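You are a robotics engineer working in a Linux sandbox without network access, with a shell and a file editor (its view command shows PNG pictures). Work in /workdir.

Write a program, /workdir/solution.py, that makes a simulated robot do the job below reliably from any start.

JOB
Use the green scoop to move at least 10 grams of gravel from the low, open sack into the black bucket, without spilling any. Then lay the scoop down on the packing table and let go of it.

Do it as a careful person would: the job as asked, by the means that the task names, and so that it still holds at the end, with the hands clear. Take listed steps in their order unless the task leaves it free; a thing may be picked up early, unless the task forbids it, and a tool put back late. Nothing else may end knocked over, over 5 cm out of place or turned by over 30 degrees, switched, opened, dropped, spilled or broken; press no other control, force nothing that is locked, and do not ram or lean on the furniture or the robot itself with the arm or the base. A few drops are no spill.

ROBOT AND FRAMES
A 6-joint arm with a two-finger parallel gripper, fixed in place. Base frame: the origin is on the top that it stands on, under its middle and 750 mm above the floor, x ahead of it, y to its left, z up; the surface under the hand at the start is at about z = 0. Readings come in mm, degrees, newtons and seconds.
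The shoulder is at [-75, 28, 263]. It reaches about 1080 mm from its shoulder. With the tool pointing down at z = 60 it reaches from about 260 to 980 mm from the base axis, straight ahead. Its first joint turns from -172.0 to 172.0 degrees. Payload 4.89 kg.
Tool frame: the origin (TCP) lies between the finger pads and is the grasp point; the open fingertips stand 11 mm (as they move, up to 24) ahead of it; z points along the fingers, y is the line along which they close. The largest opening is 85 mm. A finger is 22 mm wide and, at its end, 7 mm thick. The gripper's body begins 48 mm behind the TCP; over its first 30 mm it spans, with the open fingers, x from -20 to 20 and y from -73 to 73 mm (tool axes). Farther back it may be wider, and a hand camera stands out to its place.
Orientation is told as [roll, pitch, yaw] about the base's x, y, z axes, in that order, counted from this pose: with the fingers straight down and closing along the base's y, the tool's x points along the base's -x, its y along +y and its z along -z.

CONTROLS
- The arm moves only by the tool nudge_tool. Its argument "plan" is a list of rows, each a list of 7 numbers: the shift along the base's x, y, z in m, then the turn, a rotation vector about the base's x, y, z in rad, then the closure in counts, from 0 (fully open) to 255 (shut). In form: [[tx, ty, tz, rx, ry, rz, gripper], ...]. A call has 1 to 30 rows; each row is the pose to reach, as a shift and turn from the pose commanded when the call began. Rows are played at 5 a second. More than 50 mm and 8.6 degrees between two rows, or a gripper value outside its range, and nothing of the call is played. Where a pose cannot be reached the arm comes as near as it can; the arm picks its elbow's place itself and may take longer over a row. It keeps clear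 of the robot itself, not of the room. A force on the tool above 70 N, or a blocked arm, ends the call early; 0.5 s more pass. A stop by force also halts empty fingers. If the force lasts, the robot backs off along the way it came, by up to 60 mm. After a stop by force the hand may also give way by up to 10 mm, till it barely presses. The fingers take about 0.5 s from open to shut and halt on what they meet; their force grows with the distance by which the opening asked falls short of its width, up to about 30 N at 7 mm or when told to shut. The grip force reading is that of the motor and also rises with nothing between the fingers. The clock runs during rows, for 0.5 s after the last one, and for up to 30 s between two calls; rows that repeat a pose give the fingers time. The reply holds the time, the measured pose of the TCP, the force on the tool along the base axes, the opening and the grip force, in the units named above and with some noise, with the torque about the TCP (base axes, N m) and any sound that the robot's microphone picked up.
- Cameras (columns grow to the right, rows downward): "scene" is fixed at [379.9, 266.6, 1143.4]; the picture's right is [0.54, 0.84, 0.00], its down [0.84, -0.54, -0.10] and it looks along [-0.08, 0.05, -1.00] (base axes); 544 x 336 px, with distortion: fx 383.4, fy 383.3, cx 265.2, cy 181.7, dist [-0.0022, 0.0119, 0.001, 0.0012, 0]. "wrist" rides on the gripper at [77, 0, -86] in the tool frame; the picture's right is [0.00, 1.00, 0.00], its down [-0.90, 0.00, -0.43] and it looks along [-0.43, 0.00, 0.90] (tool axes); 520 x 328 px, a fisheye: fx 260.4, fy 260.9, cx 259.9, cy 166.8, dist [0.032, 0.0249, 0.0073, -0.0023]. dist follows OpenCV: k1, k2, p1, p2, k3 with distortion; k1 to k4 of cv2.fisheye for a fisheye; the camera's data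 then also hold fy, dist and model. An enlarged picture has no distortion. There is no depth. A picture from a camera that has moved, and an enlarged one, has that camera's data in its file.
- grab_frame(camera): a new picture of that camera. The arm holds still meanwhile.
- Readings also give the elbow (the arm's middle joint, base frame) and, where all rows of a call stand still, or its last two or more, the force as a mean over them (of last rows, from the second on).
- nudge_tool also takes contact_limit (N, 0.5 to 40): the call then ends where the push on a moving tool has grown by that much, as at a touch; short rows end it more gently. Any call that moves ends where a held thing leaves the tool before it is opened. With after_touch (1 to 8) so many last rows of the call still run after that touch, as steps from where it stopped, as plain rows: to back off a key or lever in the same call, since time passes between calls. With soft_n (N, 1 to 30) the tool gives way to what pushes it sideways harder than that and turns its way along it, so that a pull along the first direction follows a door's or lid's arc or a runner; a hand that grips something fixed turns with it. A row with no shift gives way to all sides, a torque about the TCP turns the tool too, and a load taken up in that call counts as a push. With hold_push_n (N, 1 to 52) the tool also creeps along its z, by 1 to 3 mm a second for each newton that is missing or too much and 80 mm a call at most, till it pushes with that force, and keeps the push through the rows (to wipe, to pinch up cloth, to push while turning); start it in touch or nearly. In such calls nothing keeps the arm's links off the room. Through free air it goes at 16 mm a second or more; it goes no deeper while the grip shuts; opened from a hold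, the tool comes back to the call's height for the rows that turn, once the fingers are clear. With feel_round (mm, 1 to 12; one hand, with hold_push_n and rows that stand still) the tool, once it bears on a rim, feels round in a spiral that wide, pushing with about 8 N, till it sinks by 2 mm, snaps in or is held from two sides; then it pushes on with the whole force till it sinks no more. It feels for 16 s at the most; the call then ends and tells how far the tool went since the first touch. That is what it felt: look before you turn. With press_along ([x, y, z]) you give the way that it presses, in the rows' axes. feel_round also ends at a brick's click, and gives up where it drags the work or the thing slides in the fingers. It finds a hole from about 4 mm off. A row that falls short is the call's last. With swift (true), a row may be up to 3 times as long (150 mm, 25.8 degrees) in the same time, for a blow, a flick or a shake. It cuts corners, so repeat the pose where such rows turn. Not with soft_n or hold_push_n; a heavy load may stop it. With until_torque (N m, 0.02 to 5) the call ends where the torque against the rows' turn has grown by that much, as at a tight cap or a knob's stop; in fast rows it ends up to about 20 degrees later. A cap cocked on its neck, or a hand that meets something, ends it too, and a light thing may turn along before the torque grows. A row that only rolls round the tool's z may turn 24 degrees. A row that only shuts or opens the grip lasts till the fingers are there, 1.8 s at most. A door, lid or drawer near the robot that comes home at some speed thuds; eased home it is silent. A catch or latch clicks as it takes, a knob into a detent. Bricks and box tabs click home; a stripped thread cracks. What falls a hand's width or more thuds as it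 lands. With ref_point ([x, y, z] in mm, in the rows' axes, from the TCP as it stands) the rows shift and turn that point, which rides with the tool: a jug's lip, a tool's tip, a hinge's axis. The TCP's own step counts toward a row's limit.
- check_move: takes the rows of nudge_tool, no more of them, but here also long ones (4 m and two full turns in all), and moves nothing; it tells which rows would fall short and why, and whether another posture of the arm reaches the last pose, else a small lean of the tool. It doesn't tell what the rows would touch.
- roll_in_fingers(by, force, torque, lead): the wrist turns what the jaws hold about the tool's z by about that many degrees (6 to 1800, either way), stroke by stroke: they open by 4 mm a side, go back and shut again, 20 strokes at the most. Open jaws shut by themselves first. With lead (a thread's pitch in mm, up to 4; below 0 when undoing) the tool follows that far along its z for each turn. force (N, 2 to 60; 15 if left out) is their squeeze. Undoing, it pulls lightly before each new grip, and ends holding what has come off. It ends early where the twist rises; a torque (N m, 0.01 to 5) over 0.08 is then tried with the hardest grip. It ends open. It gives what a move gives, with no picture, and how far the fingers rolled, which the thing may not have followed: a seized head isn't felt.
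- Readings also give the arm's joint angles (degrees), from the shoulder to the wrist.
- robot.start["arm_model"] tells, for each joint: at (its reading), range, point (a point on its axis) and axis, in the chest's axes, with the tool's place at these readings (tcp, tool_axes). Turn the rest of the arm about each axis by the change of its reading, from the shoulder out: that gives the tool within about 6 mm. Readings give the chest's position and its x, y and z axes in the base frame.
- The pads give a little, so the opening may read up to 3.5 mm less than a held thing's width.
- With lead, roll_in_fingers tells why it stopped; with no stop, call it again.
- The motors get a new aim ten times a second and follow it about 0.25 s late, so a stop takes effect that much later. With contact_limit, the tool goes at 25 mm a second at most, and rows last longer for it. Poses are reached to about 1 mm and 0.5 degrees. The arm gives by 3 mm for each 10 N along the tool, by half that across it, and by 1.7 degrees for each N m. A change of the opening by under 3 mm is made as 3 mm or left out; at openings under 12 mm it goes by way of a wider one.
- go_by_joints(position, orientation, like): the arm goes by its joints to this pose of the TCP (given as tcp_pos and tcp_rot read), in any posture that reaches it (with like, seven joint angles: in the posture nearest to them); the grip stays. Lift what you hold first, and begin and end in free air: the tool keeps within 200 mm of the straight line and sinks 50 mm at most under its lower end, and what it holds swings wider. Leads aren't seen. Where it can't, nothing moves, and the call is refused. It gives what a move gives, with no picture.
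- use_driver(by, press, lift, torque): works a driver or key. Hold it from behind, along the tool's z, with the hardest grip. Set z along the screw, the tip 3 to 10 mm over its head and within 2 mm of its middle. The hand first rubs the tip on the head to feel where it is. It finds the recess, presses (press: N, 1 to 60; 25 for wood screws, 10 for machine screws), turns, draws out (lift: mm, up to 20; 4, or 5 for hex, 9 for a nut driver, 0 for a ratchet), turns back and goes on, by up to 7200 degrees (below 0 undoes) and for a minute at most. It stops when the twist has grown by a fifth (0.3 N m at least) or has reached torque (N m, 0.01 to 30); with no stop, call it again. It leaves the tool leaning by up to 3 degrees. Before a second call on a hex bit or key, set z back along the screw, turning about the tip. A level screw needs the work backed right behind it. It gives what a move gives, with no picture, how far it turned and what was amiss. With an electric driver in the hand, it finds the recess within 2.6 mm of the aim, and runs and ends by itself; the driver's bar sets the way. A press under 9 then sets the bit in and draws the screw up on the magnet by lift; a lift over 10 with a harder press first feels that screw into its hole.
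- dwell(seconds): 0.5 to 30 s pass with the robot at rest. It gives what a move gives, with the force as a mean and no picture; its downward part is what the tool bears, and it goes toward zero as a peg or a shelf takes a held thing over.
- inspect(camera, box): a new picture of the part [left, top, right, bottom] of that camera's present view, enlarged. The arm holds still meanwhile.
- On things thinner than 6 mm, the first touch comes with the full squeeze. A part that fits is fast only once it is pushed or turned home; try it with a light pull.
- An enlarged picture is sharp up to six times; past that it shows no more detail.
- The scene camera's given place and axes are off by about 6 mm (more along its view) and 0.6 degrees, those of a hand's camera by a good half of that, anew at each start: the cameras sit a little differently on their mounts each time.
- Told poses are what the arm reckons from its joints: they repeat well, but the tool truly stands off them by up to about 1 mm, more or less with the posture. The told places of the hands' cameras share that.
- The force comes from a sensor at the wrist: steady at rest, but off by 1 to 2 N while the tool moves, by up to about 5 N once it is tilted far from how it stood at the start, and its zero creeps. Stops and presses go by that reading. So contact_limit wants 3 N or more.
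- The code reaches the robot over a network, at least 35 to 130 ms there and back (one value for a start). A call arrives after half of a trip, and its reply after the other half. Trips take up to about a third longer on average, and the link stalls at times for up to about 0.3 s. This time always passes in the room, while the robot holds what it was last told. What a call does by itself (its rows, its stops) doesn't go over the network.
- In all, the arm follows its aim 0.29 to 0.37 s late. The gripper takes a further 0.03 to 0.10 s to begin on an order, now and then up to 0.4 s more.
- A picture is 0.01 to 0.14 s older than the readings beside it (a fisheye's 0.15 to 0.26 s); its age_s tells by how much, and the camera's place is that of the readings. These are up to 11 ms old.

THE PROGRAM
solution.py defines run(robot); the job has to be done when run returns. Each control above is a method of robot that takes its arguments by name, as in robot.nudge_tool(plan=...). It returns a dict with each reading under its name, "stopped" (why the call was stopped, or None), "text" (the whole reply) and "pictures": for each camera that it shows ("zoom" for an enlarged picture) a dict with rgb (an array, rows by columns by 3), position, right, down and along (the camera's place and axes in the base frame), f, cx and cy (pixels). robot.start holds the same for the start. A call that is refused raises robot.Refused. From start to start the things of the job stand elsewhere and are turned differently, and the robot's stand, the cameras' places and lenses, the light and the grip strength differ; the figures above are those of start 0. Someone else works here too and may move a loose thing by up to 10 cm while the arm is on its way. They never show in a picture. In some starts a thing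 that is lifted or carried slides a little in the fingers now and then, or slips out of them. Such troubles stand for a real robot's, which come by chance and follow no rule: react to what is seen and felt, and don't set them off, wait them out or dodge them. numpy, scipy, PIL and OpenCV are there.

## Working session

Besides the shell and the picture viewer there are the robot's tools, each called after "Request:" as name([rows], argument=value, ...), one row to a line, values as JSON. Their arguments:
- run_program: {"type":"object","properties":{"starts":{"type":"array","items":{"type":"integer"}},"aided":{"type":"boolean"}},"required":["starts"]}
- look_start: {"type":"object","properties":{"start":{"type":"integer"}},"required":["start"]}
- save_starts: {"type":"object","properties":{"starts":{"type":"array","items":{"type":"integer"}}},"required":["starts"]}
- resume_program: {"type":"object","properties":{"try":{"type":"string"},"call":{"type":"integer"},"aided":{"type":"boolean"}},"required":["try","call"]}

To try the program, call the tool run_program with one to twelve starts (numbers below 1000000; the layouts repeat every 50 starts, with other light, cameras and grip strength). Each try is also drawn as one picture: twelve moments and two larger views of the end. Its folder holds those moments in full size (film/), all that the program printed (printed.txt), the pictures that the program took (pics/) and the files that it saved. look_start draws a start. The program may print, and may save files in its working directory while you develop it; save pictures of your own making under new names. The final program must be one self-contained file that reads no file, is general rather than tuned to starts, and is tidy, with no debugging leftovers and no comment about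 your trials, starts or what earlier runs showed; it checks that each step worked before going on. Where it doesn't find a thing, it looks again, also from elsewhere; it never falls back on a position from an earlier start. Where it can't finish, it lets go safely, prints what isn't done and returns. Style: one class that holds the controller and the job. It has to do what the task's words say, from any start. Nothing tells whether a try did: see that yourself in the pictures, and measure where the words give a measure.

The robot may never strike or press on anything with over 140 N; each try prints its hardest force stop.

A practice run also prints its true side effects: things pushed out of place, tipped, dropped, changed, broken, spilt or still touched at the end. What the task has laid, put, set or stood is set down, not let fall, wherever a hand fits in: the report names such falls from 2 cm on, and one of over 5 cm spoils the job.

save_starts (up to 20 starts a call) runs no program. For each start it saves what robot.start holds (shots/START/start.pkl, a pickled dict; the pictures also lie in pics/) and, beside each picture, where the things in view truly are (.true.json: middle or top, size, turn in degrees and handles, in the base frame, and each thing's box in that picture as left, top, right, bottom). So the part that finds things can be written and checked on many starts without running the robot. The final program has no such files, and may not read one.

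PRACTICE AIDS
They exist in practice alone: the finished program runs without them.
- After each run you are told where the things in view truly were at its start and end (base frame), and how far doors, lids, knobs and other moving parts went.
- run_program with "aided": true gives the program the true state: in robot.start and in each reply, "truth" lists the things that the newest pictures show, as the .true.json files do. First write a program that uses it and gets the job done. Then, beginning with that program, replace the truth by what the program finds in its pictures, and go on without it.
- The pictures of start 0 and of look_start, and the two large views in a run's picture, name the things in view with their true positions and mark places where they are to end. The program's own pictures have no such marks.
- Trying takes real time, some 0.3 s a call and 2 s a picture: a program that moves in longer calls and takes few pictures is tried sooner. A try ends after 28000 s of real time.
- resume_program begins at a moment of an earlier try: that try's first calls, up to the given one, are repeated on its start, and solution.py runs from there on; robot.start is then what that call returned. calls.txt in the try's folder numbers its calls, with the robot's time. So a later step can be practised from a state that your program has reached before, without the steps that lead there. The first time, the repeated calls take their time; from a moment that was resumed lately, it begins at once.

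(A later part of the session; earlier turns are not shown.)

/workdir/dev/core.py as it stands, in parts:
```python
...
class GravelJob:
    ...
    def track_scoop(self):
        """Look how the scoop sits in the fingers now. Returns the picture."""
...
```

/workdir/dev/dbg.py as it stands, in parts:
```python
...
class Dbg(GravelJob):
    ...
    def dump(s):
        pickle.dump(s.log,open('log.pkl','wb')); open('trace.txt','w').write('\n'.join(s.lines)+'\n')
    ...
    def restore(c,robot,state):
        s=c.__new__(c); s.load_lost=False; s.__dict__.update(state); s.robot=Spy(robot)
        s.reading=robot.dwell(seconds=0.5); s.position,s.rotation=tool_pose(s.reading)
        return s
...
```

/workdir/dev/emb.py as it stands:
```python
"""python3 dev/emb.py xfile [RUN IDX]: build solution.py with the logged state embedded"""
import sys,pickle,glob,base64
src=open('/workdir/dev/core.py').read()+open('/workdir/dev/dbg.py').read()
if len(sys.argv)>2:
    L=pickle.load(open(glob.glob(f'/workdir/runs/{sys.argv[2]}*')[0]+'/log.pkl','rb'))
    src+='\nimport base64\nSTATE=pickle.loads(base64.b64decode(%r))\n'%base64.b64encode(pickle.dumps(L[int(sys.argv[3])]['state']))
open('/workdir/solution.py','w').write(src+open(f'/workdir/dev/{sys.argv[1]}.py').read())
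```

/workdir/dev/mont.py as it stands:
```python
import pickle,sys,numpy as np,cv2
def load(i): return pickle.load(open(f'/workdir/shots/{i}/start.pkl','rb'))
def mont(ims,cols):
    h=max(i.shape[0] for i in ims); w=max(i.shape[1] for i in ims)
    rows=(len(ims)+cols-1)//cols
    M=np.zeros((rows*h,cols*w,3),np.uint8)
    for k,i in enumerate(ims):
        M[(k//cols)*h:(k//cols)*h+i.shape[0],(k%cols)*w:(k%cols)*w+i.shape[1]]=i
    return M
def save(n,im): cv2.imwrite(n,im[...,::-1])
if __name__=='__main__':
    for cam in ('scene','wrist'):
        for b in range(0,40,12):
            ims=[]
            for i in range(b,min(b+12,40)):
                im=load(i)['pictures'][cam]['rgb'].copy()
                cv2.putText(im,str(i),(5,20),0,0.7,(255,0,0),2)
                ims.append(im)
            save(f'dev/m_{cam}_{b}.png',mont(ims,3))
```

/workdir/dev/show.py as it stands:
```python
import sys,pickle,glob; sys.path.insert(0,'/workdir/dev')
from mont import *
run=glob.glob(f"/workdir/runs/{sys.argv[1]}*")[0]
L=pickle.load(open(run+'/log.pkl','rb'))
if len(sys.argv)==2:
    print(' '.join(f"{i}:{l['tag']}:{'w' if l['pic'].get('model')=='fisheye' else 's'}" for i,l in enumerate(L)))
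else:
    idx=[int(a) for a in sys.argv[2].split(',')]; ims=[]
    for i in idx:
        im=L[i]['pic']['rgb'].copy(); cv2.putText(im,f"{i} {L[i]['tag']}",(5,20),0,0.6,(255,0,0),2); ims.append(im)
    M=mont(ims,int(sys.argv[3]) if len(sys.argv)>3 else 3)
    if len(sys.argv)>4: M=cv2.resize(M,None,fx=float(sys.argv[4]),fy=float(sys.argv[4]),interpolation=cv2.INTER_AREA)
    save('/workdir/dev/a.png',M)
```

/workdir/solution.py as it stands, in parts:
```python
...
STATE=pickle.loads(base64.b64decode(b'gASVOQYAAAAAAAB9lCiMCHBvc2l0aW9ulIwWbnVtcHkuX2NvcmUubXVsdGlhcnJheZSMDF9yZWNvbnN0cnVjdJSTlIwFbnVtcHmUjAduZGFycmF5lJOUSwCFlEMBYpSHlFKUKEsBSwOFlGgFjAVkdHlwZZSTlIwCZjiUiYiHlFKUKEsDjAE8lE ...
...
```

Request:
resume_program(try="029_start1004", call=40, aided=true)

```text
start 1004: the program ran to its end; ended at 143 s after 56 calls; force stops 0; side effects: none; picture: runs/032_start1004/film.png
truly, at the start (base frame, mm): plastic scoop middle [27.0, 443.0, 21.0], turned 68.0 degrees; open gravel sack middle [566.0, 413.0, 68.0], turned -90.0 degrees; bucket middle [267.0, 291.0, 105.0], turned 171.0 degrees; packing table top top [294.0, -68.0, 0.0], turned -90.0 degrees; bucket handle middle [284.0, 395.0, 184.0], turned to 93.0 degrees (shut 93.0, open -93.0); right near flap middle [320.0, 736.0, 200.0], turned to 0.1 degrees (shut 90.0, open 0.0); right lower flap middle [366.0, 737.0, 197.0], turned to 0.0 degrees (shut 90.0, open 0.0); twisted tape scrap middle [165.0, 718.0, 3.0], turned -112.0 degrees; box near wall middle [319.0, 808.0, 200.0], turned to -0.0 degrees (shut 0.0, open 90.0); tape roll middle [337.0, 644.0, 46.0], turned to -0.0 degrees (shut 0.0, open 360.0); tape dispenser middle [319.0, 641.0, 27.0], turned -79.0 degrees
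truly, at the end (base frame, mm): plastic scoop middle [125.0, 450.0, 21.0], turned 4.0 degrees; open gravel sack middle [566.0, 413.0, 68.0], turned -90.0 degrees; bucket middle [267.0, 291.0, 105.0], turned 171.0 degrees; packing table top top [294.0, -68.0, 0.0], turned -90.0 degrees; bucket handle middle [284.0, 395.0, 184.0], turned to 93.0 degrees (shut 93.0, open -93.0); right near flap middle [320.0, 736.0, 200.0], turned to 0.1 degrees (shut 90.0, open 0.0); right lower flap middle [366.0, 737.0, 197.0], turned to 0.0 degrees (shut 90.0, open 0.0); tape roll middle [337.0, 644.0, 46.0], turned to -0.0 degrees (shut 0.0, open 360.0); box near wall middle [319.0, 808.0, 200.0], turned to -0.0 degrees (shut 0.0, open 90.0); tape dispenser middle [319.0, 641.0, 27.0], turned -79.0 degrees; twisted tape scrap middle [165.0, 718.0, 3.0], turned -112.0 degrees; right upper flap middle [482.0, 738.0, 200.0], turned to 0.4 degrees (shut 90.0, open 0.0); left near flap middle [319.0, 880.0, 200.0], turned to 0.1 degrees (shut 90.0, open 0.0); flat cardboard box middle [423.0, 805.0, 192.0], turned -91.0 degrees; flat cardboard box middle [420.0, 808.0, 186.0], turned -89.0 degrees; flat cardboard box middle [415.0, 804.0, 167.0], turned -90.0 degrees
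truly, parts that move: bucket handle turns from 93 (shut) to -93 (open) degrees: 93 at the start, 93 to 93 on the way, 93 at the end; right near flap turns from 90 (shut) to 0 (open) degrees: 0.1 at the start, 0.1 to 0.1 on the way, 0.1 at the end; right lower flap turns from 90 (shut) to 0 (open) degrees: 0 at the start, 0 to 0 on the way, 0 at the end; box near wall turns from 0 (shut) to 90 (open) degrees: -0 at the start, -0 to -0 on the way, -0 at the end; tape roll turns from 0 (shut) to 360 (open) degrees: -0 at the start, -0 to -0 on the way, -0 at the end; right upper flap turns from 90 (shut) to 0 (open) degrees: 0.4 at the start, 0.4 to 0.4 on the way, 0.4 at the end; right far flap turns from 90 (shut) to 0 (open) degrees: 0 at the start, 0 to 0 on the way, 0 at the end; on/off key slides from 0 (shut) to 2 (open) mm: -0 at the start, -0 to -0 on the way, -0 at the end
track 0 take_scoop [-58.8   0.   38. ] 63.8 q 0.87 lip [106.1 542.6 222.1] pitch 54.0 c [ 97.1 485.  335.5] ([95.0, 483.
track 1 fill_scoop [-58.8   0.   38. ] 63.8 q 0.86 lip [399.8 568.9 263.7] pitch 38.8 c [365.1 490.3 357.9] ([362.0, 489
gravel 1 True
track 2 dig [-58.8   0.   38. ] 63.8 q 0.82 lip [551.8 342.1 179.5] pitch 42.0 c [519.2 268.4 278.3] ([516.0, 268.0, 284
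track 3 dig [-58.8   0.   38. ] 63.8 q 0.76 lip [583.  412.7  73.5] pitch 42.0 c [550.4 339.  172.3] ([546.0, 336.0, 180
track 4 dig [-58.8   0.   42. ] 60.8 q 0.79 lip [604.3 460.9  82.4] pitch 30.9 c [564.6 371.2 163.9] ([559.0, 365.0, 170
track 5 dig [-58.8   0.   42. ] 60.8 q 0.82 lip [604.3 461.  122.5] pitch 26.0 c [562.  365.2 195.3] ([558.0, 362.0, 200
track 6 dig [-58.8   0.   42. ] 60.8 q 0.81 lip [600.3 451.8 172.5] pitch 18.0 c [554.3 347.7 230. ] ([550.0, 344.0, 235
track 7 fill_scoop [-58.8   0.   42. ] 60.8 q 0.8 lip [590.2 429.  282.5] pitch 0.0 c [539.2 313.7 302. ] ([534.0, 309.0
track 8 hover_over_bucket [-56.1   0.   40.7] 63.3 q 0.76 lip [257.5 326.4 283.2] pitch 2.6 c [296.5 207.7 308.3] ([295.
track 9 hover_over_bucket [-55.3   0.   40.1] 61.4 q 0.76 lip [255.5 332.6 242.5] pitch 10.1 c [293.1 217.9 283.8] ([292
track 10 pour [-56.8   0.   44.7] 57.6 q 0.74 lip [267.5 296.  180.4] pitch 56.3 c [284.3 244.9 296. ] ([283.0, 244.0, 3
track 11 pour [-54.3   0.   42.9] 60.4 q 0.76 lip [264.6 304.8 222.8] pitch 34.7 c [293.4 216.9 310.5] ([292.0, 217.0, 3
track 13 lay_down [-59.1   0.   39.3] 64.0 q 0.81 lip [113.1 297.4 260.8] pitch 39.0 c [191.3 232.9 338.2] ([195.0, 232.
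track 14 lay_down [-59.1   0.   39.3] 64.0 q 0.76 lip [226.8 474.5 250.4] pitch 7.0 c [104.1 472.1 285.1] ([97.0, 475.0,
track 15 lay_down [-59.1   0.   39.3] 64.0 q 0.81 lip [239.1 464.4  67. ] pitch 7.0 c [116.5 461.9 101.8] ([111.0, 464.0
track 16 lay_down [-58.7   0.   41.2] 57.0 q 0.85 lip [256.8 449.1  -0. ] pitch 0.0 c [130.8 446.6  19.6] ([125.0, 449.0 97.5
```

```bash
cd /workdir; grep -n 'grab_frame' runs/031_start1024/calls.txt | sed -n 11,16p; python3 dev/show.py 031_start1024 | tr ' ' '\n' | sed -n 11,16p; grep 'track' runs/031_start1024/trace.txt | head -2
cat > dev/x12.py <<'EOF'
class Faulty(Dbg):
    faults=['sack','count']
    def sight_sack(s):
        r=super().sight_sack()
        if 'sack' in s.faults: s.faults.remove('sack'); raise RuntimeError('injected')
        return r
    def check_bucket(s,h):
        super().check_bucket(h)
        if 'count' in s.faults: s.faults.remove('count'); print('first count',s.delivered); s.delivered=0.
def run(robot):
    j=Faulty.restore(robot,STATE)
    j.track_scoop()
    try: j.run()
    finally: j.dump(); print('\n'.join(l[:100] for l in j.lines if l.startswith(('DONE','gravel','check'))),j.delivered)
EOF
```

```text
25:25 27.0 s grab_frame
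28:28 31.3 s grab_frame
31:31 36.8 s grab_frame
35:35 49.1 s grab_frame
39:39 56.2 s grab_frame
43:43 68.8 s grab_frame
10:take_scoop:w
11:take_scoop:w
12:take_scoop:w
13:fill_scoop:w
14:dig:w
15:dig:w
track 12 take_scoop [-46.   0.  34.] 25.0 q 0.81 lip [161.9 619.5 331. ] pitch 0.0 c [ 69.4 533.9 350.5] ([70.0, 533.0, 350.0], 42.0, 1)
track 13 fill_scoop [-47.1   0.   36.5] 22.4 q 0.75 lip [434.4 576.9 303.3] pitch -2.6 c [403.6 454.  317.1] ([403.0, 453.0, 317.0], 75.0, 1)
```

```bash
cd /workdir; python3 dev/emb.py x12 031_start1024 12; python3 -m py_compile solution.py && echo ok
```

```text
ok
```

Request:
resume_program(try="031_start1024", call=31, aided=true)

```text
start 1024: the program ran to its end; ended at 264 s after 131 calls; force stops 0; side effects: none; picture: runs/033_start1024/film.png
truly, at the start (base frame, mm): plastic scoop middle [70.0, 532.0, 21.0], turned 43.0 degrees; open gravel sack middle [566.0, 413.0, 68.0], turned -90.0 degrees; bucket middle [300.0, 260.0, 105.0], turned -90.0 degrees; packing table top top [294.0, -68.0, 0.0], turned -90.0 degrees; right near flap middle [320.0, 736.0, 200.0], turned to 0.1 degrees (shut 90.0, open 0.0); right lower flap middle [366.0, 737.0, 197.0], turned to 0.0 degrees (shut 90.0, open 0.0); bucket handle middle [194.0, 260.0, 184.0], turned to 93.0 degrees (shut 93.0, open -93.0); tape strip middle [278.0, 633.0, 52.0], turned -79.0 degrees; box near wall middle [319.0, 808.0, 200.0], turned to -0.0 degrees (shut 0.0, open 90.0); right upper flap middle [482.0, 738.0, 200.0], turned to 0.4 degrees (shut 90.0, open 0.0); tape roll middle [337.0, 644.0, 46.0], turned to -0.0 degrees (shut 0.0, open 360.0); top flat box middle [365.0, 808.0, 197.0], turned -89.0 degrees; tape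 dispenser middle [319.0, 641.0, 27.0], turned -79.0 degrees; flat cardboard box middle [423.0, 805.0, 192.0], turned -91.0 degrees; flat cardboard box middle [420.0, 808.0, 186.0], turned -89.0 degrees; flat cardboard box middle [418.0, 808.0, 179.0], turned -90.0 degrees
truly, at the end (base frame, mm): plastic scoop middle [79.0, 492.0, 21.0], turned 1.0 degrees; open gravel sack middle [566.0, 413.0, 68.0], turned -90.0 degrees; bucket middle [300.0, 260.0, 105.0], turned -90.0 degrees; packing table top top [294.0, -68.0, 0.0], turned -90.0 degrees; right near flap middle [320.0, 736.0, 200.0], turned to 0.1 degrees (shut 90.0, open 0.0); bucket handle middle [194.0, 260.0, 184.0], turned to 93.0 degrees (shut 93.0, open -93.0); right lower flap middle [366.0, 737.0, 197.0], turned to 0.0 degrees (shut 90.0, open 0.0); box near wall middle [319.0, 808.0, 200.0], turned to -0.0 degrees (shut 0.0, open 90.0); twisted tape scrap middle [165.0, 718.0, 3.0], turned -112.0 degrees; tape roll middle [337.0, 644.0, 46.0], turned to -0.0 degrees (shut 0.0, open 360.0); tape dispenser middle [319.0, 641.0, 27.0], turned -79.0 degrees; top flat box middle [365.0, 808.0, 197.0], turned -89.0 degrees; left near flap middle [319.0, 880.0, 200.0], turned to 0.1 degrees (shut 90.0, open 0.0); flat cardboard box middle [423.0, 805.0, 192.0], turned -91.0 degrees; flat cardboard box middle [420.0, 808.0, 186.0], turned -89.0 degrees; flat cardboard box middle [415.0, 804.0, 167.0], turned -90.0 degrees
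truly, parts that move: right near flap turns from 90 (shut) to 0 (open) degrees: 0.1 at the start, 0.1 to 0.1 on the way, 0.1 at the end; right lower flap turns from 90 (shut) to 0 (open) degrees: 0 at the start, 0 to 0 on the way, 0 at the end; bucket handle turns from 93 (shut) to -93 (open) degrees: 93 at the start, 93 to 93 on the way, 93 at the end; box near wall turns from 0 (shut) to 90 (open) degrees: -0 at the start, -0 to -0 on the way, -0 at the end; right upper flap turns from 90 (shut) to 0 (open) degrees: 0.4 at the start, 0.4 to 0.4 on the way, 0.4 at the end; tape roll turns from 0 (shut) to 360 (open) degrees: -0 at the start, -0 to -0 on the way, -0 at the end; left near flap turns from 90 (shut) to 0 (open) degrees: 0.1 at the start, 0.1 to 0.1 on the way, 0.1 at the end; right far flap turns from 90 (shut) to 0 (open) degrees: 0 at the start, 0 to 0 on the way, 0 at the end
Trouble: injected.
first count 93.0
gravel 1 True
DONE lay_down 82.7 () None load 0.0 delivered 0.0 lean 0.0 scoop [ 81.4 490.6   0.4] 
DONE take_scoop 104.6 () None load 0.0 delivered 0.0 lean 25.0 scoop [ 80.6 492.2  -0.3] 
gravel 14 True
DONE dig 143.5 (np.float64(75.91818479648876), 44) None load 0.0 delivered 0.0 lean 48.7 scoop [ 80.
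DONE fill_scoop 147.2 () True load 55.5 delivered 0.0 lean 51.2 scoop [ 80.6 492.2  -0.3] 
DONE hover_over_bucket 154.6 () (np.float64(105.91818479648877), 0) load 55.5 delivered 0.0 lean 48.
DONE pour 171.7 () 105.91818479648877 load 0.0 delivered 0.0 lean 50.4 scoop [ 80.6 492.2  -0.3] 
DONE check_bucket 175.2 (np.float64(105.91818479648877),) None load 0.0 delivered 93.0 lean 50.4 sco
gravel 26 True
DONE dig 203.9 (np.float64(70.91818479648876), 44) None load 0.0 delivered 0.0 lean 50.4 scoop [ 80.
DONE fill_scoop 207.7 () True load 12.7 delivered 0.0 lean 50.4 scoop [ 80.6 492.2  -0.3] 
DONE hover_over_bucket 214.8 () (np.float64(112.91818479648876), 0) load 12.7 delivered 0.0 lean 48.
DONE pour 231.9 () 112.91818479648876 load 0.0 delivered 0.0 lean 48.9 scoop [ 80.6 492.2  -0.3] 
DONE check_bucket 235.4 (np.float64(112.91818479648876),) None load 0.0 delivered 111.0 lean 48.9 sc
DONE lay_down 264.1 () None load 0.0 delivered 111.0 lean 0.0 scoop [ 79.7 491.7   0.8]  111.0
```

```bash
cd /workdir; cp dev/core.py dev/core_v6.py; python3 dev/emb.py full; python3 -m py_compile solution.py && echo ok
```

```text
ok
```

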